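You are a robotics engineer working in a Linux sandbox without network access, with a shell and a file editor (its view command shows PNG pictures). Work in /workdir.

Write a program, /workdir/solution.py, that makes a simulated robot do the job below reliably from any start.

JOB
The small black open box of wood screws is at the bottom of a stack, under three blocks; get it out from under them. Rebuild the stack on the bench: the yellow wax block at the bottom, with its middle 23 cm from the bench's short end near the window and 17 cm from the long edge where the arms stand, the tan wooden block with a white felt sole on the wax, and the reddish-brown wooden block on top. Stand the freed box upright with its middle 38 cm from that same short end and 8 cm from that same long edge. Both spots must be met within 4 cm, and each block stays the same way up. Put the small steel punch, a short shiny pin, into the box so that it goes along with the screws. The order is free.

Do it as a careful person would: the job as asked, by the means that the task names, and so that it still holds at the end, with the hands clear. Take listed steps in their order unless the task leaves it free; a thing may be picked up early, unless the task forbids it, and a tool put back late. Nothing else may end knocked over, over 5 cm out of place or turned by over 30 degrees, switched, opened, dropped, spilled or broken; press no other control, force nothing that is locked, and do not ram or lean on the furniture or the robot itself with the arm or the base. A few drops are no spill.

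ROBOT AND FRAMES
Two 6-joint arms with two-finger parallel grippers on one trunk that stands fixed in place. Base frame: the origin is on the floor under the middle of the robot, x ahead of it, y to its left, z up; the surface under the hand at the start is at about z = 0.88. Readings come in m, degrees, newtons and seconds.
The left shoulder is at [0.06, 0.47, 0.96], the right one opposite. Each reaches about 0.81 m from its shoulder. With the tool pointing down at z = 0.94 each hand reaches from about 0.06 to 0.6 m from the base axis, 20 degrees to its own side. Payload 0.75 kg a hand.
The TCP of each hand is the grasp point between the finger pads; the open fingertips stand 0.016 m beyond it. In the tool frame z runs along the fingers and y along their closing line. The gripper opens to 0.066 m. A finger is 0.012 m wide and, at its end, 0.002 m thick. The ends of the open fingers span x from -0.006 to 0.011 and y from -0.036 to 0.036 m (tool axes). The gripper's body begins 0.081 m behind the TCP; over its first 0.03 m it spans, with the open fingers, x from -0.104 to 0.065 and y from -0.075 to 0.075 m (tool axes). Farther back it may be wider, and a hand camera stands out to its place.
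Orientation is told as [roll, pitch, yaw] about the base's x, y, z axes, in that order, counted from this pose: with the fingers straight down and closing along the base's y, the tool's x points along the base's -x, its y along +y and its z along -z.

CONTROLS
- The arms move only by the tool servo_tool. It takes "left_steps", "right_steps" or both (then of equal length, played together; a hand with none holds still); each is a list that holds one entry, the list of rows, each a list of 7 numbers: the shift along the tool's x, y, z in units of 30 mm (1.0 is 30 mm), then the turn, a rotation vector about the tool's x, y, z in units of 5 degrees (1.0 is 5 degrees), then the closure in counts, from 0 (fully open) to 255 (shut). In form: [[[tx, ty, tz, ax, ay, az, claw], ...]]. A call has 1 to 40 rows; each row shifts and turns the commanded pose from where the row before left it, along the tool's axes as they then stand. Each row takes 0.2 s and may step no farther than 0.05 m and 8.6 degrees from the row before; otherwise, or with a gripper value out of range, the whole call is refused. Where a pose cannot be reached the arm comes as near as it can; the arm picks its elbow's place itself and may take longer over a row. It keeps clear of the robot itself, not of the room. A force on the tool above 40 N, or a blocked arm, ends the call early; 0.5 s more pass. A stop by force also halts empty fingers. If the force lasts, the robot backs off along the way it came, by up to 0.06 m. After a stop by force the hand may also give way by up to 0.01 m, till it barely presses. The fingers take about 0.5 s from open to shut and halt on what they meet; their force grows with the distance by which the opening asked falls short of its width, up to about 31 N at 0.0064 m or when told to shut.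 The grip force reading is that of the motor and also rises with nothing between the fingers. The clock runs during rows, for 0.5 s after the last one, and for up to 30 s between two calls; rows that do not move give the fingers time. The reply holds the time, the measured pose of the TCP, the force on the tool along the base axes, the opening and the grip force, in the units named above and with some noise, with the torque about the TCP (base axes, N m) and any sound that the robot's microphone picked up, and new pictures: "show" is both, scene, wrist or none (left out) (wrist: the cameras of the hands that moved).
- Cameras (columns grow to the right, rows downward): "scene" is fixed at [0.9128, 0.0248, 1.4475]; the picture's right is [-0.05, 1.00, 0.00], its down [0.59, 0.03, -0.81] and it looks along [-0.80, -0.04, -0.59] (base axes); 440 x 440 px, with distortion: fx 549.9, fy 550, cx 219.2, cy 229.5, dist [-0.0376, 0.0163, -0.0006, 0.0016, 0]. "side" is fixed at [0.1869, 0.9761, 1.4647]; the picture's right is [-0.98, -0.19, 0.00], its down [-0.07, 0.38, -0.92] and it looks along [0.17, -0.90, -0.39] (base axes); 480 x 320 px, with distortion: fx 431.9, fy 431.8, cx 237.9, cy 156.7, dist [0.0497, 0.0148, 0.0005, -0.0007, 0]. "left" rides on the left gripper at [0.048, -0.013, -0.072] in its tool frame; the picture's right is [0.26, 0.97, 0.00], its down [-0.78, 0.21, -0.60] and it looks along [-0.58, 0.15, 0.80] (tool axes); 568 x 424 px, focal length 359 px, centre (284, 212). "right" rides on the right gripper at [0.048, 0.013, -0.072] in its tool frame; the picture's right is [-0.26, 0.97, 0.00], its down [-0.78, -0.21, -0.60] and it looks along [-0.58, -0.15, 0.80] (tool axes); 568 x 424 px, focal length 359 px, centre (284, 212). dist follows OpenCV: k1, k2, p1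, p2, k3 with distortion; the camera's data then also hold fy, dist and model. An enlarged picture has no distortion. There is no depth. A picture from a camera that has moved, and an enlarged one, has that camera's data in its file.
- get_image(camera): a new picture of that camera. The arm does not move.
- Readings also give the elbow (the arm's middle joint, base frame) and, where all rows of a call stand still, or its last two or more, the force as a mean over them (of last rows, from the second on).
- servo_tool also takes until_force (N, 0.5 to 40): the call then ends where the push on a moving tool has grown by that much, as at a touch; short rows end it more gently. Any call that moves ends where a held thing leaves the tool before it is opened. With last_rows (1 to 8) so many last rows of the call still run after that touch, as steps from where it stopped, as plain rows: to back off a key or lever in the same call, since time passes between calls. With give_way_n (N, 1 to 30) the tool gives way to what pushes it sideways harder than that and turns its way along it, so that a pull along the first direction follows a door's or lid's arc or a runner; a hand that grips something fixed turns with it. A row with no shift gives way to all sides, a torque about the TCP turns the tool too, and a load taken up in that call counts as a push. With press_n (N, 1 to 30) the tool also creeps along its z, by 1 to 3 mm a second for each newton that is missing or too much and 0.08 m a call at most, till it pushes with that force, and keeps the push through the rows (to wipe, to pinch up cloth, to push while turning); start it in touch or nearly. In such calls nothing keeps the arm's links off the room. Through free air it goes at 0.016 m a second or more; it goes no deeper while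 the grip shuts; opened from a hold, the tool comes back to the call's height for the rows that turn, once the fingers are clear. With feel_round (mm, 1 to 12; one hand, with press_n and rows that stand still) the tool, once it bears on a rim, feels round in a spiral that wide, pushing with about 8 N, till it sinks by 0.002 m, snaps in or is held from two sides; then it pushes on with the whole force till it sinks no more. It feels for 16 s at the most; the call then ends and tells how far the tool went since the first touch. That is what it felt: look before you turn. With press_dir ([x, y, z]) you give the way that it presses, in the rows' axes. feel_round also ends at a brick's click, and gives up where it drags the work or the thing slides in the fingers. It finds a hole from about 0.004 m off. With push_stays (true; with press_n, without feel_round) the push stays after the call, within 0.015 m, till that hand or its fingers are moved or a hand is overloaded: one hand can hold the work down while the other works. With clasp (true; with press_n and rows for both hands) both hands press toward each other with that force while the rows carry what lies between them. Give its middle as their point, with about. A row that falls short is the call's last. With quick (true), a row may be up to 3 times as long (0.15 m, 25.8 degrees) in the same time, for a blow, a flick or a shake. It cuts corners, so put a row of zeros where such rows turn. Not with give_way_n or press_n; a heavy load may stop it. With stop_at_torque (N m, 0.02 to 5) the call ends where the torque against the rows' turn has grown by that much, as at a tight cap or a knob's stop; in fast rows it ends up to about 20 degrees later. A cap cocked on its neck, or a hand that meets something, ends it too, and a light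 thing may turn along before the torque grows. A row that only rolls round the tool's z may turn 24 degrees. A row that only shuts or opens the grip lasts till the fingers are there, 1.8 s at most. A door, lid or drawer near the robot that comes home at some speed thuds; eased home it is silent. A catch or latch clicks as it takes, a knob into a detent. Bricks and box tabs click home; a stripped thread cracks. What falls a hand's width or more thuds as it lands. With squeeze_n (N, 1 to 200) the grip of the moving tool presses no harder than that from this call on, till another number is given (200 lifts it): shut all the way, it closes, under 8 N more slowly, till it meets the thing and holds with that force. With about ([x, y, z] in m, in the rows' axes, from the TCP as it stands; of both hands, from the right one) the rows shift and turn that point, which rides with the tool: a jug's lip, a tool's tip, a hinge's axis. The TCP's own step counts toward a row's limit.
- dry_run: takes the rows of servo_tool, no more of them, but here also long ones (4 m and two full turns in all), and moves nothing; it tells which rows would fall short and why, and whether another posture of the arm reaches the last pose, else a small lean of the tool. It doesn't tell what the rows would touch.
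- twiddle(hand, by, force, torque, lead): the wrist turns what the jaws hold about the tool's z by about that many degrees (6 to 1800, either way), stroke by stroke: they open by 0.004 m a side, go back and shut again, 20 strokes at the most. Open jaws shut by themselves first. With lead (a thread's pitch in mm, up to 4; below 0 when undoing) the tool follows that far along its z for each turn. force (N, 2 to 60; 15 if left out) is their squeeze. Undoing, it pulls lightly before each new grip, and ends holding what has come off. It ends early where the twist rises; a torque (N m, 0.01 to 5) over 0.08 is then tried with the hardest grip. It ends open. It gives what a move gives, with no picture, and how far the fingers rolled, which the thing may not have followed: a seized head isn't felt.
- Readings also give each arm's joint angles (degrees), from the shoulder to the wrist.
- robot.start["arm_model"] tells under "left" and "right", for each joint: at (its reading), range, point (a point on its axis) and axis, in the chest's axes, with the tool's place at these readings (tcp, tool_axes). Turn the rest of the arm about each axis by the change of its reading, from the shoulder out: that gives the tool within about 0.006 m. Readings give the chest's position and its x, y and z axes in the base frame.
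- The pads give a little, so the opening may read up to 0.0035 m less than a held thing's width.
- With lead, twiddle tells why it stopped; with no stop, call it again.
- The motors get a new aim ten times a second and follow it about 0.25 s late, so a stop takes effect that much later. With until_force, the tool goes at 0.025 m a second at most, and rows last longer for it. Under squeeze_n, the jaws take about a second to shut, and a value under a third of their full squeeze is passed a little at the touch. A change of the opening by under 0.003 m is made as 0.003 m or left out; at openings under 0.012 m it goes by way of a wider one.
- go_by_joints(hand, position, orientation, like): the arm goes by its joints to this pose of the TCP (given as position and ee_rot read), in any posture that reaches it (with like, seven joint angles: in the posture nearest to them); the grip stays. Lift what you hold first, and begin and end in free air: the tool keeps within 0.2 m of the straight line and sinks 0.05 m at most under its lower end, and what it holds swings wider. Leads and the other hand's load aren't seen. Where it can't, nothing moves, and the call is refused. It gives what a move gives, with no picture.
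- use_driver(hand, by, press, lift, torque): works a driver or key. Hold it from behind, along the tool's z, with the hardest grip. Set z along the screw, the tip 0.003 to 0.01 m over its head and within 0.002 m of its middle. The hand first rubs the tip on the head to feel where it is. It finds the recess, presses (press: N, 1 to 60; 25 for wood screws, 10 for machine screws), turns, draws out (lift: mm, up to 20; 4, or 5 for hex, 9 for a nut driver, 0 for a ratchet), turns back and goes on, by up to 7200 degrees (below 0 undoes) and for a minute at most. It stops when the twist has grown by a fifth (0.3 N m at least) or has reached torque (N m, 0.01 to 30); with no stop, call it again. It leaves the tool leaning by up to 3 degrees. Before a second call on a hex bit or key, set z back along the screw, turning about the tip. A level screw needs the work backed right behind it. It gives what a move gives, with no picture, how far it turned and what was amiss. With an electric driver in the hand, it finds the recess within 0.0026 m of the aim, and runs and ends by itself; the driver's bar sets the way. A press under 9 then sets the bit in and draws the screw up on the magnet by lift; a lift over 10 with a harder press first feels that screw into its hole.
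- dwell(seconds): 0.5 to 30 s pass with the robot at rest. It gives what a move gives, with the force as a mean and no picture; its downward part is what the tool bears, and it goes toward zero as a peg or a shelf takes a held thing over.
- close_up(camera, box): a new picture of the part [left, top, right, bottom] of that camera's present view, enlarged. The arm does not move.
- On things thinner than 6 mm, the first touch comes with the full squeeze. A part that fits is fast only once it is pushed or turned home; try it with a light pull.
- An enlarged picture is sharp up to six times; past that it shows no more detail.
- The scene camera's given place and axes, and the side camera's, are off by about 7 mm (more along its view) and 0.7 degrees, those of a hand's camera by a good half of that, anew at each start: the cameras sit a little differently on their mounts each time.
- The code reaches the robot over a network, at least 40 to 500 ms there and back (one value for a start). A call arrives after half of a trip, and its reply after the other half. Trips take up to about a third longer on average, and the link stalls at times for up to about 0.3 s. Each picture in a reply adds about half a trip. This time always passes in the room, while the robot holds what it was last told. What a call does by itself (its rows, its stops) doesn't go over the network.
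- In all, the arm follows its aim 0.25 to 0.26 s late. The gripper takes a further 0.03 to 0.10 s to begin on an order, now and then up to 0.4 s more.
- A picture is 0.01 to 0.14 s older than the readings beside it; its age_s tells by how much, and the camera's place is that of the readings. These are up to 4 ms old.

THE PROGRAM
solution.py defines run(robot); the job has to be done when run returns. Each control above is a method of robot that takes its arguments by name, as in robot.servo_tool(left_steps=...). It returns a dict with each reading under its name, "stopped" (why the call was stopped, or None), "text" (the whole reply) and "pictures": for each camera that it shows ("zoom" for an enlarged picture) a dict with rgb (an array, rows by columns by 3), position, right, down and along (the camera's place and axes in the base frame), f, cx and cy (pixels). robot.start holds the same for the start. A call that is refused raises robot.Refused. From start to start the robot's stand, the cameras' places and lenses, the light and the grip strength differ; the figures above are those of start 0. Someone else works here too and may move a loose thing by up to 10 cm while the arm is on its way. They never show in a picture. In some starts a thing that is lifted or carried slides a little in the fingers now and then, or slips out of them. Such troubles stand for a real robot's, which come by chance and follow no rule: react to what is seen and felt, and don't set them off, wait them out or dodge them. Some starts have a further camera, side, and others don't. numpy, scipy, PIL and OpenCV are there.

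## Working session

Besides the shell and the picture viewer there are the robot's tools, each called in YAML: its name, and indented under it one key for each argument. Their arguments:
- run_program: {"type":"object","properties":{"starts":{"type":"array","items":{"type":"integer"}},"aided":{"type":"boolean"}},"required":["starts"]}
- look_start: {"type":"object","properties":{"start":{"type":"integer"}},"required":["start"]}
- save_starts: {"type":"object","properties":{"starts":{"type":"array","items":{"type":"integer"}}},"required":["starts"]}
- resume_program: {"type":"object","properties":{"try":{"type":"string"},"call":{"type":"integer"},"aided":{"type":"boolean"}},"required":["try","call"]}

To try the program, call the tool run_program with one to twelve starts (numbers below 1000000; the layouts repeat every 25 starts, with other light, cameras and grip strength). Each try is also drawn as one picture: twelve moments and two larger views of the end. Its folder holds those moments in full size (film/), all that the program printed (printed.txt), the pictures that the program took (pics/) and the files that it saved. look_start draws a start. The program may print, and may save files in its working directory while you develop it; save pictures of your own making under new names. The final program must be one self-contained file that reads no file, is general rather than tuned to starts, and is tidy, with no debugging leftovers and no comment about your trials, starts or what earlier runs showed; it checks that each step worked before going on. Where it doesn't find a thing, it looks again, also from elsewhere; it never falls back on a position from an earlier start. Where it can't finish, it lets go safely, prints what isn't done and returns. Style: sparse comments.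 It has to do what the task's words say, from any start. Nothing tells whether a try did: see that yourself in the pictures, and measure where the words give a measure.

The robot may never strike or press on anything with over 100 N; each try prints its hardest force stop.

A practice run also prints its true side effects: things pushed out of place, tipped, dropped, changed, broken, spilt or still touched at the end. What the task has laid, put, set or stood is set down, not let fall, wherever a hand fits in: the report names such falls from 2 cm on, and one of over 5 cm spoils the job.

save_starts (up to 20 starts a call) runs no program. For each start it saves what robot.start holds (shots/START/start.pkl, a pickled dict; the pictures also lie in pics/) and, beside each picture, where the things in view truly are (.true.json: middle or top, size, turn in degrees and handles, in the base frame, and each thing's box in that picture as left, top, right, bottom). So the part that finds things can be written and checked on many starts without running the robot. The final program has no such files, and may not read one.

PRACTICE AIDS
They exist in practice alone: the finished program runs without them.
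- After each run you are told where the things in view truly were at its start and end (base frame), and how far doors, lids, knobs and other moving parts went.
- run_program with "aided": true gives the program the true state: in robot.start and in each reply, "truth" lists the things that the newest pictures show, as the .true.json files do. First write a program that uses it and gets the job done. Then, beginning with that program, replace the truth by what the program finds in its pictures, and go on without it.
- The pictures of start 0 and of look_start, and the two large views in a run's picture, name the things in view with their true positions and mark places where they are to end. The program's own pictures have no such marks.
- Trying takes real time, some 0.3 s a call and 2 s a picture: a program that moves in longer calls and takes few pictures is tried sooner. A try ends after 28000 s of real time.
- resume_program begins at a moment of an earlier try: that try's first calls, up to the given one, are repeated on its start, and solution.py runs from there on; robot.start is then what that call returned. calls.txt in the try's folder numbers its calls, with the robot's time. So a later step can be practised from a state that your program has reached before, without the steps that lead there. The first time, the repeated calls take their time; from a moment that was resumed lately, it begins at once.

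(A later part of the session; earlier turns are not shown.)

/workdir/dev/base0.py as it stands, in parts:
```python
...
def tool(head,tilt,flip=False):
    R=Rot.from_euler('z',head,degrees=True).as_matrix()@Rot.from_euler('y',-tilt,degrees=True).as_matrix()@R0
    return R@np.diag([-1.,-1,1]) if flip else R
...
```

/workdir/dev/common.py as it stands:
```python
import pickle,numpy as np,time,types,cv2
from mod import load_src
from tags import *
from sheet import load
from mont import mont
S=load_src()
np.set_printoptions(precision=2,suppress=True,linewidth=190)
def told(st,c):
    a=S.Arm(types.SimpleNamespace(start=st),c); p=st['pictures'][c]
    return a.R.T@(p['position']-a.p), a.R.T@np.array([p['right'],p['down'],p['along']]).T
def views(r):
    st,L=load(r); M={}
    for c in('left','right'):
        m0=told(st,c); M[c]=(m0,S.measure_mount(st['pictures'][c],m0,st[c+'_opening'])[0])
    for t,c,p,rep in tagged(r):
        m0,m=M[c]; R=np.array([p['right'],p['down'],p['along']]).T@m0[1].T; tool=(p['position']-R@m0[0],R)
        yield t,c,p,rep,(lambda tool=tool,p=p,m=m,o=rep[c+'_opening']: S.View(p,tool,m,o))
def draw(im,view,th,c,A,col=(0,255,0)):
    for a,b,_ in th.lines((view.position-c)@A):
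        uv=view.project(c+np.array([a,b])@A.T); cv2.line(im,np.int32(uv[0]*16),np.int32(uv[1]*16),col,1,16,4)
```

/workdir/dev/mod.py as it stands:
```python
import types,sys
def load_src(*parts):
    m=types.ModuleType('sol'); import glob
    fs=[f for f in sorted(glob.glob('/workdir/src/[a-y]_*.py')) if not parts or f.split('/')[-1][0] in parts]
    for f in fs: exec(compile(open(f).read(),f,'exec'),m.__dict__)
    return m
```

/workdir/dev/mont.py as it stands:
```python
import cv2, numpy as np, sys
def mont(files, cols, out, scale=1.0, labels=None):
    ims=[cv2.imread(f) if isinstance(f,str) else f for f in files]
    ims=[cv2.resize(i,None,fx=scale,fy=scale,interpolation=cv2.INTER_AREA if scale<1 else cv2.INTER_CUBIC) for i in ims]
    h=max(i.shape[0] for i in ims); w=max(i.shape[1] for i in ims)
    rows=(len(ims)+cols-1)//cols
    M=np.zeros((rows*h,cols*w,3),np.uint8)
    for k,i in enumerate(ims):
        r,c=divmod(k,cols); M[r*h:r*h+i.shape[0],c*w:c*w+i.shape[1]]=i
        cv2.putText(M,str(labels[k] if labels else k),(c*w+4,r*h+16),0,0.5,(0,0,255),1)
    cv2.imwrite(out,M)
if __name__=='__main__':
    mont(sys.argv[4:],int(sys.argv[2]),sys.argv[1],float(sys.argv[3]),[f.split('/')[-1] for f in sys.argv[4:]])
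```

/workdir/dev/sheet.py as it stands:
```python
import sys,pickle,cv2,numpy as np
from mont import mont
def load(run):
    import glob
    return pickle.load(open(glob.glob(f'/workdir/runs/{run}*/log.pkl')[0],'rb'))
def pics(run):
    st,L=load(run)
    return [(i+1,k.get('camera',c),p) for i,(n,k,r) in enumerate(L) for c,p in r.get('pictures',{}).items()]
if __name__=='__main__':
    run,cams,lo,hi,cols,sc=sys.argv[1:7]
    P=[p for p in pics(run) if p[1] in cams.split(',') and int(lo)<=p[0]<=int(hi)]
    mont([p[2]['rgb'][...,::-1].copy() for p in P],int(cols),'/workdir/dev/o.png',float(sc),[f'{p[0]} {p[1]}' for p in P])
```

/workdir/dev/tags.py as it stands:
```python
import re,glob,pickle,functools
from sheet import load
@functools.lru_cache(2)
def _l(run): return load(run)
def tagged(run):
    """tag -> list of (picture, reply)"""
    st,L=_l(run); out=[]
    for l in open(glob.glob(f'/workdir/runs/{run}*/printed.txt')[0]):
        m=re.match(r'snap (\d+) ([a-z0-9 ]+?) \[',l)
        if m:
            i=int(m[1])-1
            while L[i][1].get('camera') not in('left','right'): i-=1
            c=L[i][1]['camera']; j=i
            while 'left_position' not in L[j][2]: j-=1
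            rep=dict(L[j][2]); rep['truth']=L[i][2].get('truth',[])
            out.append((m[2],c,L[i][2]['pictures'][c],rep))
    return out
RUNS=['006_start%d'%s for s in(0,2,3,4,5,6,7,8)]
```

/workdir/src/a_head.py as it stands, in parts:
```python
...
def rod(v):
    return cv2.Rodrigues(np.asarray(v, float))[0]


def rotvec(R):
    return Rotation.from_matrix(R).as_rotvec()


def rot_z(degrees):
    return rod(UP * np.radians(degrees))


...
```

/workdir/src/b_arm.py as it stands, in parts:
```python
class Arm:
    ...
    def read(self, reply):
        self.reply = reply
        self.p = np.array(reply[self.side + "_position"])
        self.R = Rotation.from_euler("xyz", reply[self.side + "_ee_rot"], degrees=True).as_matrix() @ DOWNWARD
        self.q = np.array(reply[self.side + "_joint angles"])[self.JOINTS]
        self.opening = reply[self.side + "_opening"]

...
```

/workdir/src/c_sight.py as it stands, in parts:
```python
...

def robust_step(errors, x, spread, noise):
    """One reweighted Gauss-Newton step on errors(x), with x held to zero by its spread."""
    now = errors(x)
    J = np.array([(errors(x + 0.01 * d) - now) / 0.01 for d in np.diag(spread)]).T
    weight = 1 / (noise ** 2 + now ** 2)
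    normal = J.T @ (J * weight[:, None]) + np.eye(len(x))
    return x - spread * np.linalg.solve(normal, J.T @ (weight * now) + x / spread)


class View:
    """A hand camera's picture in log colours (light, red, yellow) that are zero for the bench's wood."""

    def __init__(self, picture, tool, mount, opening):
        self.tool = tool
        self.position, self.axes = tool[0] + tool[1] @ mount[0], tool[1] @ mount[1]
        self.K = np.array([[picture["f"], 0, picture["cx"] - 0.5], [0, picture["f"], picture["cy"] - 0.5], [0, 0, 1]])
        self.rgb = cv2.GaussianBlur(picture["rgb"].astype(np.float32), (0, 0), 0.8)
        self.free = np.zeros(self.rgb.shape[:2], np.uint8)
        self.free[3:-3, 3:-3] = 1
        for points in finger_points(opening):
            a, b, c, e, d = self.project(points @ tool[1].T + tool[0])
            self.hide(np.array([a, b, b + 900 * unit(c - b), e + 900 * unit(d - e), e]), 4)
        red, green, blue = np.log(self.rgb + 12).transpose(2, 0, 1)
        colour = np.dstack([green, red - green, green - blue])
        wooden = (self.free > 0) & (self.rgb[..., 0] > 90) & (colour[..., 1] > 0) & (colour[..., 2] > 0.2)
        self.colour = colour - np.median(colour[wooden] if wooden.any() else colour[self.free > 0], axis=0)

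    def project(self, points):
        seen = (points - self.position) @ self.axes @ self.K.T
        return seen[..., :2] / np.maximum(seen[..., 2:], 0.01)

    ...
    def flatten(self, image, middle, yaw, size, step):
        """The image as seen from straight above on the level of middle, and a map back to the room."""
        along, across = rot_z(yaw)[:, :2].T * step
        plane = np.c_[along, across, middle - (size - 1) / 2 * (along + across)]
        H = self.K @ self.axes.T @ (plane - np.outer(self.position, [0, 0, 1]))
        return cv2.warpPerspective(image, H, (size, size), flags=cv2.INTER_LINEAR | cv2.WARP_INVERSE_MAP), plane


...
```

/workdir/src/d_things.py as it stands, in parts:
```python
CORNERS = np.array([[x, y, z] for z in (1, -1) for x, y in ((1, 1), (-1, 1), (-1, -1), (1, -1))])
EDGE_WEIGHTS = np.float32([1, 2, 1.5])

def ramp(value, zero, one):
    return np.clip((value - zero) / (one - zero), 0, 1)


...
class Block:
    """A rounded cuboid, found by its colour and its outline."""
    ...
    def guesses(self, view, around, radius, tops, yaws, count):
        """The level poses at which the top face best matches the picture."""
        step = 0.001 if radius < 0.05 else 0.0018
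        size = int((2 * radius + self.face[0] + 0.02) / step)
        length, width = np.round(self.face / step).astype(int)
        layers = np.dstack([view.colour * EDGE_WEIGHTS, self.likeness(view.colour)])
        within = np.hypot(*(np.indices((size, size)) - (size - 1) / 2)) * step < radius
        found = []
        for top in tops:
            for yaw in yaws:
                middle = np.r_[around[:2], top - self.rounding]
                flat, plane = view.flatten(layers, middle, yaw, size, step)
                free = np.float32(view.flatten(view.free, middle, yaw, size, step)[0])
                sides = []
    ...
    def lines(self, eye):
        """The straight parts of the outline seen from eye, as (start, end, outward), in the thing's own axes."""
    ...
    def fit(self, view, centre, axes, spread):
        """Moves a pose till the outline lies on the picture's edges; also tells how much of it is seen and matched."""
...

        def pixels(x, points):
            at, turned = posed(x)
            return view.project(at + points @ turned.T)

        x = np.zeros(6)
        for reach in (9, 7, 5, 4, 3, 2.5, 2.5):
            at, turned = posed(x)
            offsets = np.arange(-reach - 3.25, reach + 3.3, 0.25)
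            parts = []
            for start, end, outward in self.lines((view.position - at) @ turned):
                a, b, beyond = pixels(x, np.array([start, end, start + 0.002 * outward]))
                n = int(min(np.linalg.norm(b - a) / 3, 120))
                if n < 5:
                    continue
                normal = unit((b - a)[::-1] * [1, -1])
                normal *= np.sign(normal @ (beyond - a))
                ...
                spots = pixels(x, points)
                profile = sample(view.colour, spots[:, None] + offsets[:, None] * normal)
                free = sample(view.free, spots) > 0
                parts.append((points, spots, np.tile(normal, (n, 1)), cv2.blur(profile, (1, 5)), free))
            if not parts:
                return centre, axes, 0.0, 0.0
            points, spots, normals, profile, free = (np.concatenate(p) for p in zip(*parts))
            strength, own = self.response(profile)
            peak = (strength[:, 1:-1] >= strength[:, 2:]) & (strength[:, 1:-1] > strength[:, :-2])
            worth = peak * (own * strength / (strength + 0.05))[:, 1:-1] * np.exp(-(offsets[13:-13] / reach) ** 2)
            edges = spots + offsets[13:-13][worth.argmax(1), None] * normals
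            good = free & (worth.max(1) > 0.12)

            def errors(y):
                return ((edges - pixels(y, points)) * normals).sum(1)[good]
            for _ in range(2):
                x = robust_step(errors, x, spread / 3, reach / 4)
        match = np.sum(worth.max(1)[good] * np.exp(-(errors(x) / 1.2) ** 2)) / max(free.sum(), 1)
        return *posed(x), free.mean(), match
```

```bash
cd /workdir && cat >> src/d_things.py <<'E'


def waxy(colour):
    light, red, yellow = np.moveaxis(colour, -1, 0)
    return ramp(yellow - 1.5 * red, 0.1, 0.28) * ramp(light, -1.2, -0.7)


def tan(colour):
    light, red, yellow = np.moveaxis(colour, -1, 0)
    return (1 - waxy(colour)) * ramp(red, 0.17, 0.1) * ramp(light, -1.0, -0.55)


def reddish(colour):
    light, red, yellow = np.moveaxis(colour, -1, 0)
    return ramp(red - 0.4 * yellow, 0.07, 0.17) * ramp(light, -1.7, -1.2)
E
cd dev && cat > t_blocks.py <<'E'
from common import *
import sys
B={'beeswax block':S.Block('wax',[.07,.048,.024],.003,S.waxy),'waxing block':S.Block('tan',[.08,.056,.024],.003,S.tan,0),'cherry block':S.Block('ch',[.085,.045,.017],.0005,S.reddish)}
out=[];ims=[]
for r in RUNS:
    row={}
    for t,c,p,rep,mk in views(r):
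        n,_,k=t.rpartition(' ')
        if n not in B or k not in('view','pre','left'): continue
        tr=[x for x in rep['truth'] if x['name']==n]
        if not tr: continue
        tr=tr[0]; v=mk(); th=B[n]; C=np.array(tr['centre']); t0=time.time()
        G=th.guesses(v,C,0.022,C[2]+th.size[2]/2+np.array([-.008,-.004,0,.004,.008]),tr['yaw']+np.arange(-6,7,3),3); t1=time.time()
        F=[th.fit(v,g[1],g[2],np.array([.005,.005,.005,.06,.06,.06])) for g in G]
        f=max(F,key=lambda f:f[3])
        w=S.rotvec(S.rot_z(tr['yaw'])@f[1].T)
        dp=C-(v.tool[0]+S.rod(w)@(f[0]-v.tool[0]))
        row.setdefault(k,[]).append('%.2f %.2f '%(G[0][0],f[3])+' '.join('%4.1f'%x for x in np.degrees(w))+' |'+' '.join('%4.1f'%x for x in dp*1000))
        if r==RUNS[int(sys.argv[1])]:
            im=cv2.resize(p['rgb'][20:370,160:460,::-1],None,fx=2,fy=2,interpolation=cv2.INTER_CUBIC)
            for a,b,_ in th.lines((v.position-f[0])@f[1]):
                uv=(v.project(f[0]+np.linspace(a,b,12)@f[1].T)-[160,20])*2+.5
                for u in uv: cv2.circle(im,np.int32(u*16),20,(255,0,0),-1,16,4)
            ims.append(im)
    for k,x in row.items(): print(r[-1],k.ljust(4),'  ||  '.join(x))
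mont([ims[i] for i in(0,3,6,1,4,7)],3,'o.png')
E
python t_blocks.py 3
```

```text
0 view 0.87 0.81  2.4  0.3  2.4 | 2.6 -4.2  4.3  ||  0.83 0.80  2.4 -0.3  2.0 | 1.4 -2.7  1.7  ||  0.83 0.71  4.1 -1.2  1.5 | 0.6 -6.0  0.9
0 pre  0.85 0.74  1.8  0.1  2.2 | 2.2 -3.3  5.0  ||  0.79 0.75  0.5  0.0  1.7 | 2.6 -1.8  5.2  ||  0.84 0.70  4.4 -1.1  1.3 | 1.6 -5.6  2.3
0 left 0.85 0.80  3.4 -1.2  0.8 | 2.5 -3.9  3.5  ||  0.77 0.77  3.2 -1.5  1.0 | 2.3 -3.4  3.5  ||  0.84 0.81  1.4 -0.5  1.1 | 2.5 -1.1  5.1
2 view 0.82 0.58 -0.6  0.2 -2.0 |-0.3  3.1  4.0  ||  0.76 0.73  0.3  0.9 -2.0 | 0.8  1.9  3.1  ||  0.83 0.74  5.1 -0.3 -2.5 |-1.5 -4.1 -2.0
2 pre  0.83 0.59  1.0  0.3 -2.0 | 0.2  0.5  3.1  ||  0.75 0.68  2.6 -0.6 -2.1 |-1.1 -0.5  0.5  ||  0.85 0.71  4.2 -0.2 -2.6 |-0.5 -2.3 -0.3
2 left 0.82 0.67  0.6  0.5 -2.4 | 0.3 -4.1 12.9  ||  0.77 0.75  2.2 -0.3 -2.6 |-0.4 -1.0  0.7  ||  0.83 0.78 -0.4  0.9 -2.2 | 1.0  2.3  2.9
3 view 0.55 0.82 -0.6  2.3  0.6 |-2.3 -14.3 -12.3  ||  0.83 0.80  0.2  1.3  0.4 |-0.1 -7.8 -0.6  ||  0.85 0.76  2.8  1.7  0.0 | 1.0 -11.3 -2.1
3 pre  0.85 0.73  0.0  2.4  0.3 | 1.9 -8.7 -0.0  ||  0.79 0.77  0.8  1.8  0.2 | 1.8 -7.8  0.1  ||  0.88 0.77  2.2  2.5 -0.1 | 2.2 -9.0 -0.7
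3 left 0.86 0.87  1.4  2.1 -0.5 | 1.3 -3.1  2.8  ||  0.77 0.79  1.4  2.1 -0.7 | 0.7 -2.9  2.5  ||  0.83 0.82 -0.2  2.3 -0.0 | 1.1 -2.3  3.7
4 view 0.85 0.77  1.1 -3.5  1.2 |-2.0  3.6 -1.3  ||  0.76 0.65  2.6 -4.0  0.4 |-3.5  2.1 -2.7  ||  0.80 0.72  3.4 -4.1  1.1 |-3.2 -0.2 -4.1
4 pre  0.84 0.64  0.1 -4.4  1.6 |-3.6  4.9  0.6  ||  0.76 0.66  1.3 -3.8  0.8 |-4.1  4.4 -0.7  ||  0.84 0.67  2.2 -4.9  1.4 |-4.6  3.2 -2.1
4 left 0.87 0.86 -0.9 -3.3  2.2 |-2.5  1.7 -4.3  ||  0.77 0.81 -1.5 -4.5  2.2 |-3.8  2.4 -3.9  ||  0.83 0.75 -2.7 -1.9  2.4 |-0.4  4.2 -2.0
5 view 0.83 0.58  0.5  1.0  0.6 |-2.1 -6.4  0.5  ||  0.83 0.75  1.9  0.8  0.6 |-0.2 -7.3 -1.8  ||  0.83 0.72  4.0  0.6  0.2 |-0.5 -10.6 -3.2
5 pre  0.82 0.53 -0.4  1.6  0.7 |-0.4 -5.2  1.3  ||  0.78 0.76  1.1  1.2  0.6 | 0.8 -5.5 -0.4  ||  0.85 0.72  2.8  1.2  0.3 | 0.8 -7.2 -1.5
5 left 0.84 0.58  1.2  1.2 -0.1 |-1.5 -2.3  2.2  ||  0.78 0.75  1.9  0.7  0.4 |-0.1 -3.3  1.2  ||  0.82 0.79 -0.1  2.3  0.2 | 1.2 -1.1  3.1
6 view 0.86 0.81  0.5  0.4 -0.7 | 0.5  1.8  2.8  ||  0.82 0.78  0.1  0.1 -1.0 | 0.2  2.3  2.9  ||  0.84 0.74  3.9 -0.5 -1.2 |-1.2 -3.2 -1.5
6 pre  0.84 0.76  1.3 -0.0 -0.8 |-0.2  0.4  2.7  ||  0.79 0.80  1.3 -0.2 -1.0 |-0.1  0.5  2.7  ||  0.87 0.72  3.4 -0.4 -1.2 |-0.7 -1.3  0.2
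6 left 0.85 0.83  1.6 -0.7 -1.4 | 0.2 -0.1  0.7  ||  0.77 0.79  1.4 -0.9 -1.9 |-0.1  0.0  0.9  ||  0.83 0.76 -1.4  2.6 -1.8 | 4.6  3.7  3.6
7 view 0.83 0.54 -0.6 -0.8 -1.2 |-3.9  2.1 -0.9  ||  0.75 0.69  1.8 -1.2 -1.3 |-2.4 -0.9 -4.4  ||  0.83 0.65  3.8 -1.0 -1.4 |-2.2 -4.3 -5.7
7 pre  0.82 0.54 -0.2 -1.0 -1.2 |-3.6  1.5 -0.8  ||  0.73 0.66  0.2 -1.6 -1.2 |-2.2  1.3 -2.3  ||  0.86 0.73 -0.7 -0.6 -0.9 |-0.8  1.3 -2.0
7 left 0.83 0.55 -0.7  0.1 -0.9 |-3.4  0.7 -1.5  ||  0.77 0.76 -0.2 -1.1 -1.2 |-2.6  0.2 -2.5  ||  0.82 0.78 -1.7  1.1 -0.8 |-0.6  1.5 -0.8
8 view 0.85 0.81 -0.4  0.2 -0.6 | 0.9  1.5  1.3  ||  0.78 0.75  2.2 -1.2 -0.9 |-1.8 -1.6 -1.6  ||  0.84 0.75  3.4 -0.7 -1.1 |-1.3 -3.3 -2.8
8 pre  0.85 0.77  0.4 -0.0 -0.7 | 0.5  0.4  1.6  ||  0.77 0.73  1.0 -1.2 -0.9 |-0.9  0.2 -0.4  ||  0.85 0.76  2.9 -0.8 -1.1 |-0.6 -2.0 -1.3
8 left 0.87 0.88  0.4 -0.5 -0.7 | 0.0 -0.6 -0.1  ||  0.77 0.80  0.4 -0.7 -1.3 |-0.7  0.2 -0.4  ||  0.84 0.76 -1.9  2.4 -0.8 | 3.2  2.5  2.2
```

View /workdir/dev/o.png

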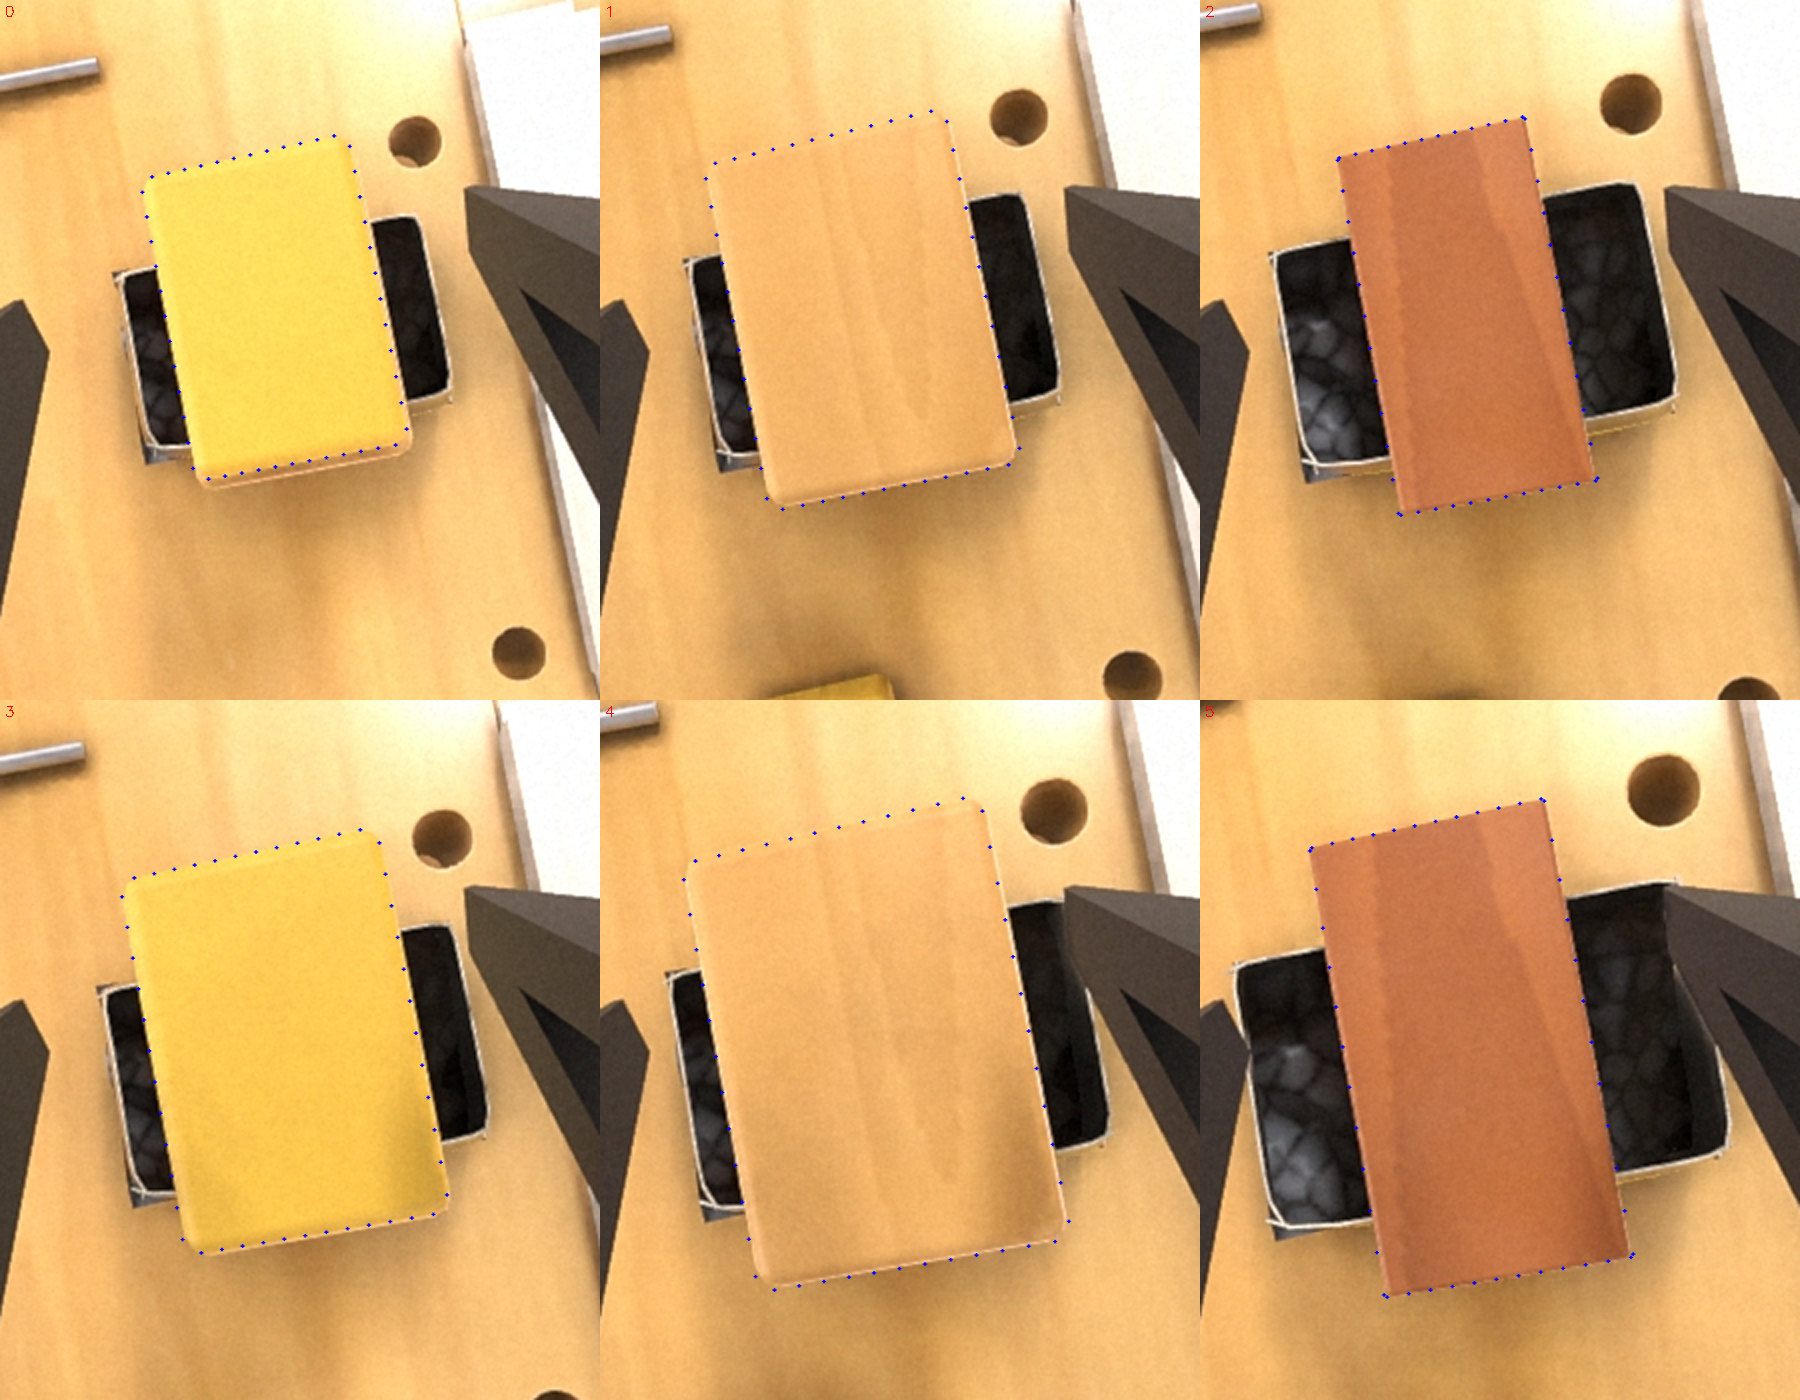

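```bash
cd /workdir && python - <<'E'
s=open('src/c_sight.py').read()
s=s.replace('''        red, green, blue = np.log(self.rgb + 12).transpose(2, 0, 1)
        colour = np.dstack([green, red - green, green - blue])
        wooden = (self.free > 0) & (self.rgb[..., 0] > 90) & (colour[..., 1] > 0) & (colour[..., 2] > 0.2)
        self.colour = colour - np.median(colour[wooden] if wooden.any() else colour[self.free > 0], axis=0)
''','''        red, green, blue = self.rgb.transpose(2, 0, 1)
        wooden = (self.free > 0) & (red > 90) & (red > green) & (green > 1.2 * blue)
        self.colour = (self.rgb + 12) / (np.median(self.rgb[wooden if wooden.any() else self.free > 0], axis=0) + 12)
''')
s=s.replace('''in log colours (light, red, yellow) that are zero for the bench's wood.''','''with its colours told in parts of the bench wood's.''')
s=s.replace('''def robust_step''','''def tints(colour):
    """How much lighter, redder and yellower than the bench's wood, in logs."""
    red, green, blue = np.moveaxis(np.log(np.maximum(colour, 0.01)), -1, 0)
    return green, red - green, green - blue


def robust_step''')
open('src/c_sight.py','w').write(s)
s=open('src/d_things.py').read()
s=s.replace("np.moveaxis(colour, -1, 0)","tints(colour)")
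s=s.replace("EDGE_WEIGHTS = np.float32([1, 2, 1.5])","CONTRASTS = np.float32([[0, 2, 0], [1, -2, 1.5], [0, 0, -1.5]])")
s=s.replace("* EDGE_WEIGHTS","@ CONTRASTS")
s=s.replace("ramp(yellow - 1.5 * red, 0.1, 0.28)","ramp(yellow - 1.5 * np.maximum(red, 0), 0.08, 0.22)")
open('src/d_things.py','w').write(s)
E
cd dev; python t_blocks.py 3
```

```text
0 view 0.82 0.68  1.5 -0.0  2.3 | 1.2 -6.9 13.4  ||  0.82 0.80  3.1 -0.8  2.0 | 0.8 -4.5  2.7  ||  0.79 0.73  4.2 -0.9  1.6 | 1.0 -6.4  1.2
0 pre  0.82 0.58  1.5 -0.5  2.1 |-0.6 -3.0  4.9  ||  0.78 0.80  2.3 -0.7  1.8 | 1.4 -3.3  3.8  ||  0.81 0.74  3.7 -0.8  1.4 | 1.8 -5.0  2.7
0 left 0.82 0.60 -4.2  2.5  0.4 | 6.9  6.3  8.8  ||  0.76 0.77  2.7 -1.4  1.0 | 2.4 -2.7  3.9  ||  0.81 0.77  1.8 -0.6  1.1 | 2.4 -1.6  4.6
2 view 0.80 0.58  0.0  0.2 -1.8 |-3.0  2.2  3.8  ||  0.75 0.74  2.6 -0.0 -2.1 |-1.3 -0.8  0.6  ||  0.80 0.77  3.9 -0.2 -2.5 |-1.5 -2.7 -1.0
2 pre  0.81 0.57  0.2  0.5 -1.9 |-2.1  1.3  3.3  ||  0.74 0.75  1.6 -0.4 -2.1 |-0.9  0.2  1.2  ||  0.81 0.75  3.0 -0.3 -2.6 |-0.6 -1.3  0.4
2 left 0.77 0.56  0.7  0.4 -2.4 | 0.4 -0.3  2.2  ||  0.76 0.77  1.5 -0.2 -2.6 |-0.2 -0.3  1.1  ||  0.79 0.73 -0.7  0.8 -2.2 | 1.0  2.7  2.9
3 view 0.58 0.60 -0.5  0.2  0.7 |-4.8 -13.9 -6.2  ||  0.82 0.82 -0.3  2.0  0.4 | 0.8 -7.1 -0.1  ||  0.82 0.77  1.3  2.1  0.3 | 1.7 -9.1 -0.7
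3 pre  0.82 0.60 -3.9  1.8 -0.3 | 0.8 -6.0  2.7  ||  0.78 0.80  0.1  2.0  0.3 | 1.9 -7.3  0.7  ||  0.84 0.78  1.4  2.5 -0.0 | 2.4 -8.3 -0.0
3 left 0.84 0.75  1.2  2.2 -0.5 | 1.4 -3.0  3.4  ||  0.76 0.78  1.2  2.1 -0.7 | 0.7 -2.8  2.7  ||  0.80 0.71  0.4  2.8 -0.2 | 1.7 -3.0  3.3
4 view 0.83 0.71  0.7 -3.4  1.2 |-2.0  3.9 -0.9  ||  0.75 0.70  1.6 -3.7  0.5 |-3.3  3.2 -1.8  ||  0.76 0.74  1.8 -4.1  1.2 |-3.2  1.8 -2.9
4 pre  0.82 0.58  2.1 -4.4  1.0 |-3.9  3.5 -0.4  ||  0.75 0.69  1.1 -3.9  0.8 |-4.3  4.6 -0.6  ||  0.79 0.70  0.1 -4.5  1.7 |-4.2  5.0 -1.5
4 left 0.85 0.73 -1.2 -3.1  2.2 |-2.3  2.0 -3.5  ||  0.75 0.79 -1.8 -4.6  2.2 |-3.9  2.7 -3.7  ||  0.79 0.74 -2.5 -3.0  2.4 |-1.6  3.8 -2.5
5 view 0.80 0.58  0.3  1.3  0.7 |-1.5 -6.2  0.6  ||  0.82 0.81  0.1  1.6  0.7 | 0.9 -4.7 -0.7  ||  0.80 0.76  2.6  1.0  0.3 |-0.0 -8.6 -2.3
5 pre  0.80 0.56 -0.1  1.7  0.6 |-0.2 -5.4  1.0  ||  0.77 0.78  0.4  1.7  0.6 | 1.2 -5.1  0.2  ||  0.82 0.75  2.0  1.5  0.3 | 1.1 -6.6 -1.0
5 left 0.81 0.56  0.9  1.4  0.0 |-0.9 -2.0  3.2  ||  0.76 0.74  1.6  0.8  0.5 |-0.1 -3.0  1.6  ||  0.78 0.74 -0.5  2.2  0.2 | 1.2 -0.6  3.1
6 view 0.84 0.56 -6.1  1.7 -1.4 | 1.5 10.0  7.6  ||  0.80 0.80  2.1 -0.6 -1.0 |-1.4 -0.1  0.7  ||  0.81 0.75  3.0 -0.5 -1.1 |-1.2 -1.9 -0.6
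6 pre  0.82 0.56 -5.6  0.5 -1.5 |-0.1  5.2  4.8  ||  0.78 0.82  0.9 -0.1 -1.0 |-0.1  0.9  2.9  ||  0.83 0.76  2.7 -0.4 -1.2 |-0.7 -0.7  0.6
6 left 0.82 0.58  0.5 -0.5 -1.4 |-1.5  1.2  2.1  ||  0.76 0.79  1.1 -0.9 -1.9 | 0.0  0.3  1.1  ||  0.80 0.74 -1.3  1.3 -1.7 | 3.2  3.6  3.1
7 view 0.80 0.58 -0.7 -0.3 -1.1 |-2.9  2.2 -0.8  ||  0.74 0.76  0.3 -0.8 -1.2 |-1.8  0.9 -3.1  ||  0.80 0.72  2.1 -1.1 -1.5 |-2.3 -2.1 -4.3
7 pre  0.81 0.56 -0.3 -0.6 -1.2 |-3.2  1.6 -1.0  ||  0.73 0.76 -0.4 -0.9 -1.1 |-1.7  1.7 -2.0  ||  0.83 0.72  1.4 -1.3 -1.4 |-1.9 -0.4 -3.2
7 left 0.81 0.59 -0.8 -0.0 -0.8 |-3.1  0.9 -1.0  ||  0.76 0.78 -0.7 -0.8 -1.2 |-2.2  0.8 -2.2  ||  0.79 0.74 -1.8  1.3 -0.7 |-0.4  1.7 -1.0
8 view 0.82 0.54 -0.5 -0.5 -0.7 |-2.4  1.6  1.5  ||  0.77 0.78  1.1 -1.0 -0.8 |-1.5 -0.3 -0.5  ||  0.80 0.76  2.3 -0.4 -0.9 |-0.9 -2.1 -1.9
8 pre  0.81 0.54 -0.2 -0.1 -0.5 |-1.8  0.9  1.5  ||  0.76 0.77  0.3 -0.9 -0.9 |-0.7  0.7  0.1  ||  0.81 0.78  2.0 -0.7 -1.0 |-0.5 -1.3 -0.9
8 left 0.83 0.57 -0.0 -0.5 -0.7 |-2.0 -0.2  0.8  ||  0.76 0.80  0.1 -0.8 -1.3 |-0.8  0.6 -0.2  ||  0.79 0.72  0.1 -0.4 -1.2 |-0.6  0.1  0.4
```

```bash
cd /workdir/dev && cat > t_like.py <<'E'
from common import *
import sys
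ims=[]
for r in [RUNS[i] for i in (0,4,5,6)]:
    for t,c,p,rep,mk in views(r):
        if t=='beeswax block view':
            v=mk(); L,a,b=S.tints(v.colour)
            g=lambda x: cv2.cvtColor(np.uint8(np.clip(x,0,1)*255),cv2.COLOR_GRAY2BGR)
            cut=lambda i: cv2.resize(i[40:270,210:420],None,fx=2,fy=2,interpolation=cv2.INTER_NEAREST)
            ims+=[cut(p['rgb'][...,::-1]),cut(g(S.waxy(v.colour))),cut(g(b*1.5+.3)),cut(g(a*3+.5))]
mont(ims,4,'o.png',0.8)
E
python t_like.py
```

```text
(no output)
```

View /workdir/dev/o.png

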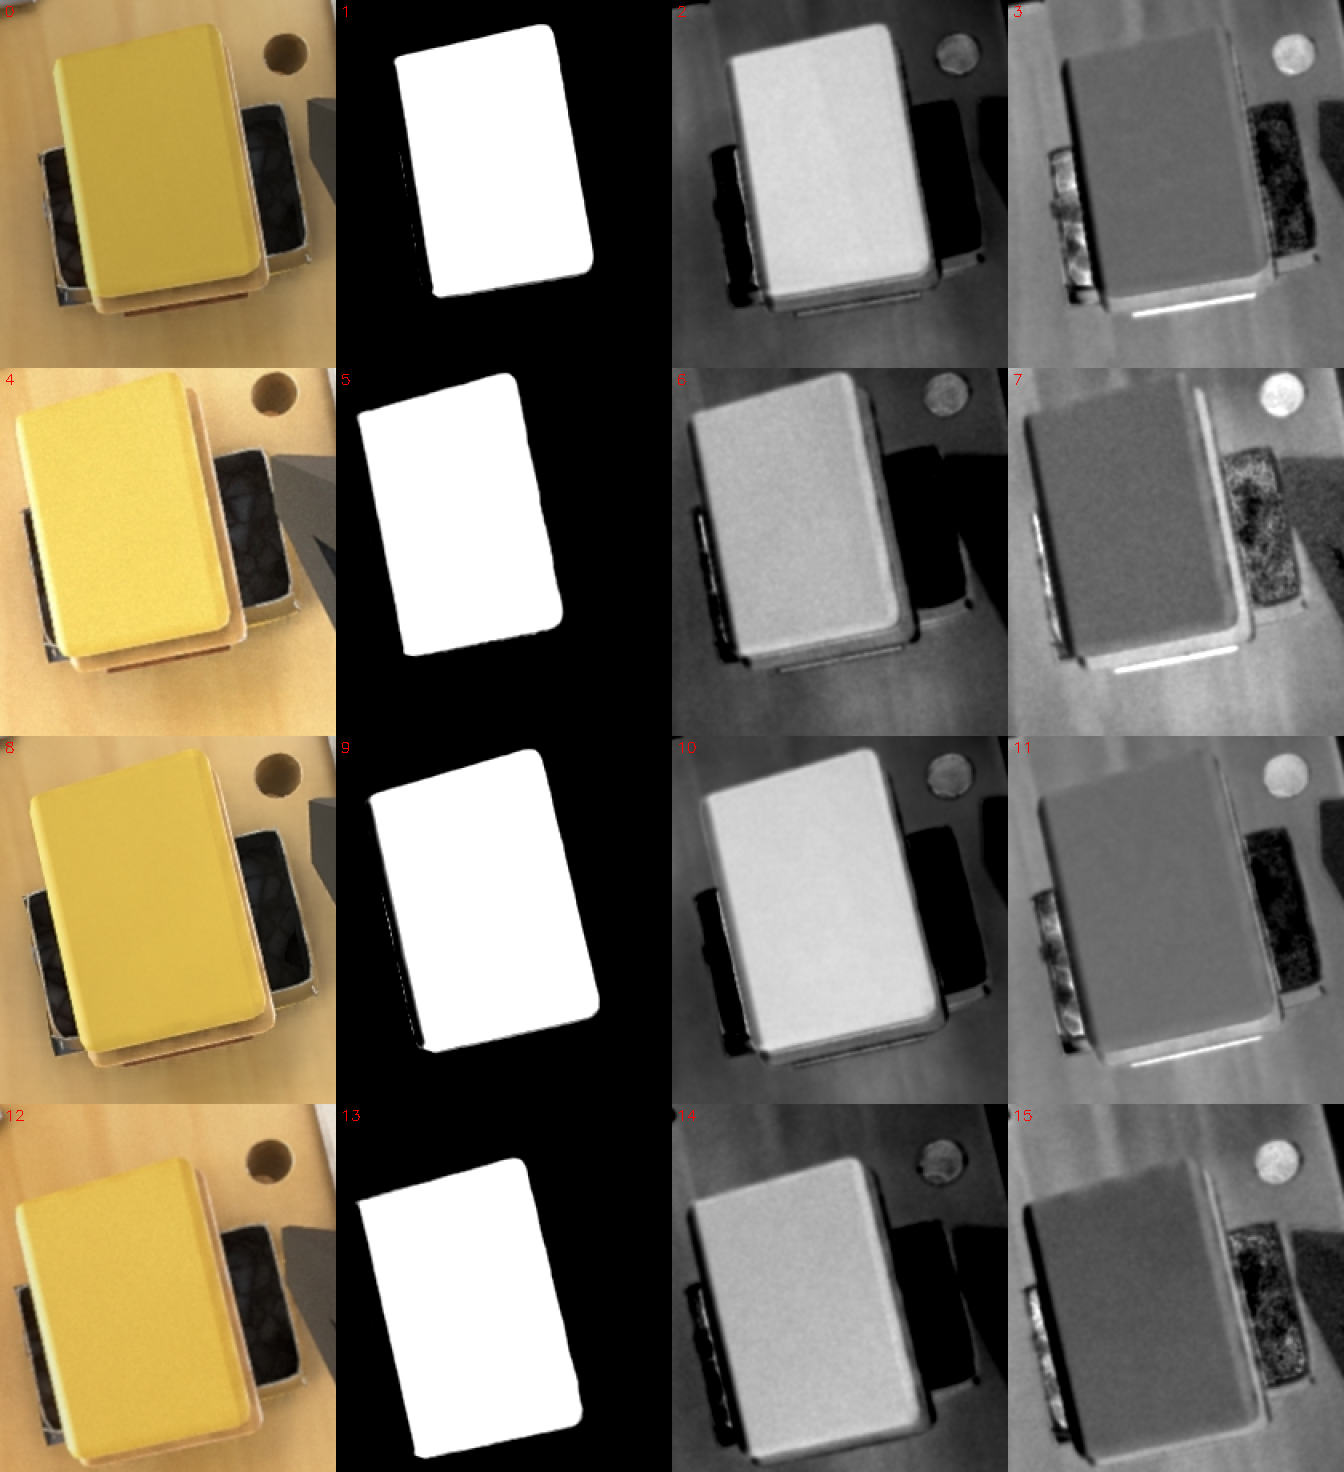

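```bash
cd /workdir && python - <<'E'
s=open('src/d_things.py').read()
s=s.replace('''        strength = np.linalg.norm((profile[:, 16:-8] - profile[:, 8:-16]) @ CONTRASTS, axis=2)
        inner, outer = self.likeness(profile[:, :-24]), self.likeness(profile[:, 24:])
        return strength, (0.1 + 0.9 * inner) * (1 - 0.9 * self.stands_out * outer)
''','''        strength = np.linalg.norm((np.roll(profile, -4, 1) - np.roll(profile, 4, 1)) @ CONTRASTS, axis=2)
        like = self.likeness(profile)
        inner, outer = np.maximum(np.roll(like, 12, 1), 0.9 * np.roll(like, 36, 1)), np.roll(like, -12, 1)
        return strength, (0.1 + 0.9 * inner) * (1 - 0.9 * self.stands_out * outer)
''')
s=s.replace("np.arange(-reach - 3.25, reach + 3.3, 0.25)","np.arange(-reach - 9, reach + 9.1, 0.25)")
s=s.replace('''            peak = (strength[:, 1:-1] >= strength[:, 2:]) & (strength[:, 1:-1] > strength[:, :-2])
            worth = peak * (own * strength / (strength + 0.05))[:, 1:-1] * np.exp(-(offsets[13:-13] / reach) ** 2)
            edges = spots + offsets[13:-13][worth.argmax(1), None] * normals
''','''            peak = (strength >= np.roll(strength, 1, 1)) & (strength > np.roll(strength, -1, 1)) & (abs(offsets) <= reach)
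            worth = peak * own * strength / (strength + 0.05) * np.exp(-(offsets / reach) ** 2)
            edges = spots + offsets[worth.argmax(1), None] * normals
''')
s=s.replace("ramp(yellow - 1.5 * np.maximum(red, 0), 0.08, 0.22)","ramp(yellow - 1.3 * red, 0.1, 0.22)")
open('src/d_things.py','w').write(s)
E
cd dev; python t_blocks.py 3
```

```text
0 view 0.86 0.82  1.9  0.3  2.3 | 2.4 -3.6  4.7  ||  0.82 0.80  3.1 -0.8  2.0 | 0.8 -4.5  2.7  ||  0.79 0.73  4.2 -0.9  1.6 | 1.0 -6.4  1.2
0 pre  0.84 0.81  1.2  0.3  2.2 | 2.2 -2.9  5.2  ||  0.78 0.80  2.3 -0.7  1.8 | 1.4 -3.3  3.8  ||  0.81 0.74  3.7 -0.8  1.4 | 1.8 -5.0  2.7
0 left 0.84 0.83  3.1 -1.2  0.8 | 2.6 -3.6  4.2  ||  0.76 0.77  2.7 -1.4  1.0 | 2.4 -2.7  3.9  ||  0.81 0.77  1.8 -0.6  1.1 | 2.4 -1.6  4.6
2 view 0.81 0.81  0.7 -0.2 -2.0 |-3.7  1.5  3.3  ||  0.75 0.74  2.6 -0.0 -2.1 |-1.3 -0.8  0.6  ||  0.80 0.77  3.9 -0.2 -2.5 |-1.5 -2.7 -0.9
2 pre  0.82 0.79  0.6  0.4 -2.0 |-2.2  0.9  3.2  ||  0.74 0.75  1.6 -0.4 -2.1 |-0.9  0.2  1.2  ||  0.81 0.75  3.0 -0.3 -2.6 |-0.6 -1.3  0.4
2 left 0.81 0.78  2.1 -0.1 -2.5 |-0.1 -1.7  1.2  ||  0.76 0.77  1.5 -0.2 -2.6 |-0.2 -0.3  1.1  ||  0.79 0.73 -0.7  0.8 -2.2 | 1.0  2.7  2.9
3 view 0.54 0.74  0.0  0.6  0.2 |-4.4 -14.1 -13.8  ||  0.82 0.82 -0.3  2.0  0.4 | 0.8 -7.1 -0.1  ||  0.82 0.77  1.3  2.1  0.3 | 1.7 -9.1 -0.7
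3 pre  0.84 0.78 -0.5  2.4  0.5 | 2.0 -8.4  0.5  ||  0.78 0.80  0.1  2.0  0.3 | 1.9 -7.3  0.7  ||  0.84 0.78  1.4  2.5 -0.0 | 2.4 -8.3 -0.0
3 left 0.86 0.86  1.4  2.3 -0.5 | 1.5 -3.1  3.3  ||  0.76 0.78  1.2  2.1 -0.7 | 0.7 -2.8  2.7  ||  0.80 0.71  0.4  2.8 -0.2 | 1.7 -3.0  3.3
4 view 0.84 0.83  0.7 -3.4  1.2 |-2.0  4.0 -0.9  ||  0.75 0.70  1.6 -3.7  0.5 |-3.3  3.2 -1.8  ||  0.76 0.74  1.8 -4.1  1.2 |-3.2  1.8 -2.9
4 pre  0.83 0.70  2.0 -4.4  1.1 |-4.0  3.6 -0.3  ||  0.75 0.69  1.1 -3.9  0.8 |-4.3  4.6 -0.6  ||  0.79 0.70  0.1 -4.5  1.7 |-4.2  5.0 -1.5
4 left 0.86 0.85 -1.2 -3.1  2.2 |-2.2  2.0 -3.5  ||  0.75 0.79 -1.8 -4.6  2.2 |-3.9  2.7 -3.7  ||  0.79 0.74 -2.5 -3.0  2.4 |-1.6  3.8 -2.5
5 view 0.81 0.77  0.4  0.8  0.8 |-0.2 -6.2  0.2  ||  0.82 0.81  0.1  1.6  0.7 | 0.9 -4.7 -0.7  ||  0.80 0.76  2.6  1.0  0.3 |-0.0 -8.6 -2.3
5 pre  0.81 0.76  0.3  1.6  0.6 | 1.4 -5.6  0.7  ||  0.77 0.78  0.4  1.7  0.6 | 1.2 -5.1  0.2  ||  0.82 0.75  2.0  1.4  0.3 | 1.0 -6.5 -1.0
5 left 0.83 0.83  1.1  1.9  0.0 | 1.6 -1.9  1.7  ||  0.76 0.74  1.6  0.8  0.5 |-0.1 -3.0  1.6  ||  0.78 0.74 -0.5  2.2  0.2 | 1.2 -0.6  3.1
6 view 0.86 0.84  0.0  0.5 -0.7 | 0.4  2.3  3.3  ||  0.80 0.80  2.1 -0.6 -1.0 |-1.4 -0.1  0.7  ||  0.81 0.75  3.0 -0.5 -1.1 |-1.2 -1.9 -0.6
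6 pre  0.84 0.80  0.6  0.3 -0.8 |-0.1  0.9  2.8  ||  0.78 0.82  0.9 -0.1 -1.0 |-0.1  0.9  2.9  ||  0.83 0.76  2.7 -0.4 -1.2 |-0.7 -0.7  0.6
6 left 0.84 0.84  1.5 -0.8 -1.5 | 0.0 -0.1  1.2  ||  0.76 0.79  1.1 -0.9 -1.9 | 0.0  0.3  1.1  ||  0.80 0.76  1.2 -0.8 -2.0 |-0.1  0.4  1.3
7 view 0.81 0.80 -1.1  0.6 -1.1 | 0.6  2.6 -0.5  ||  0.74 0.76  0.3 -0.8 -1.2 |-1.8  0.9 -3.1  ||  0.80 0.72  2.1 -1.1 -1.5 |-2.3 -2.1 -4.3
7 pre  0.82 0.74 -0.8  1.2 -1.1 |-1.9  1.9 -0.5  ||  0.73 0.76 -0.4 -0.9 -1.1 |-1.7  1.7 -2.0  ||  0.83 0.73  1.4 -1.2 -1.4 |-1.8 -0.4 -3.2
7 left 0.82 0.81  0.1 -1.0 -0.9 |-2.2 -0.2 -1.6  ||  0.76 0.78 -0.7 -0.8 -1.2 |-2.2  0.8 -2.2  ||  0.79 0.74 -1.8  1.3 -0.7 |-0.4  1.7 -1.0
8 view 0.84 0.81 -0.4  0.6 -0.7 | 1.2  1.5  1.6  ||  0.77 0.78  1.1 -1.0 -0.8 |-1.5 -0.3 -0.5  ||  0.80 0.76  2.3 -0.4 -0.9 |-0.9 -2.1 -1.9
8 pre  0.84 0.80 -0.4  0.5 -0.7 | 0.7  1.0  1.8  ||  0.76 0.77  0.3 -0.9 -0.9 |-0.7  0.7  0.1  ||  0.81 0.78  2.0 -0.7 -1.0 |-0.5 -1.3 -0.9
8 left 0.87 0.86  0.4 -0.4 -0.8 | 0.2 -0.7  0.4  ||  0.76 0.80  0.1 -0.8 -1.3 |-0.8  0.6 -0.2  ||  0.79 0.72  0.1 -0.4 -1.2 |-0.6  0.0  0.4
```

```bash
cd /workdir/dev && cat > t_boxshape.py <<'E'
from common import *
ims=[]
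for r in [RUNS[i] for i in (0,5,7)]:
    for t,c,p,rep,mk in views(r):
        if t in('lhigh','boxview','boxpre','boxleft'):
            v=mk(); tr=[x for x in rep['truth'] if x['name'].startswith('box')]
            if not tr: ims.append(np.zeros((400,400,3),np.uint8)); continue
            tr=tr[0]; C=np.array(tr['centre'])+[0,0,0.026]
            im,_=v.flatten(np.uint8(255*(p['rgb'][...,::-1]/255)**.6),C,tr['yaw'],400,0.0004)
            for (l,w),col in(((90,58),(0,255,0)),):
                for x in(-1,1):
                    for y in(-1,1): cv2.circle(im,(int(200+x*l/.8),int(200+y*w/.8)),2,col,-1)
            uv=(v.position-C)@S.rot_z(tr['yaw'])/0.0004+200; cv2.circle(im,(int(uv[0]),int(uv[1])),4,(0,0,255),-1)
            ims.append(im)
mont(ims,4,'o.png',1)
E
python t_boxshape.py; grep -n "beeswax block view" -B6 ../runs/006_start3*/printed.txt | head -20
```

```text
1-snap 3 high [ 378.1 -198.7 1086.6] 0.066 0.0 [14.3, 6.1, 4.6]
2-snap 5 corner [ 302.8 -325.9 1001. ] 0.066 0.2 [13.2, 1.9, 0.8]
3-snap 7 fingers [ 393.6 -225.3  956.3] 0.066 0.1 [-11.8, -6.1, 0.2]
4-snap 9 fingers [ 394.4 -224.7  956.7] 0.05 0.1 [-10.3, -5.4, -0.5]
5-snap 11 fingers [ 394.6 -224.5  956.3] 0.03 0.0 [-10.2, -3.8, -1.1]
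6-snap 14 survey [ 425.8  -65.3 1074.7] 0.066 0.0 [-15.4, -12.4, -8.4]
7:snap 17 beeswax block view [ 478.8    7.9 1053.6] 0.066 0.0 [-9.1, -8.3, -1.7]
```

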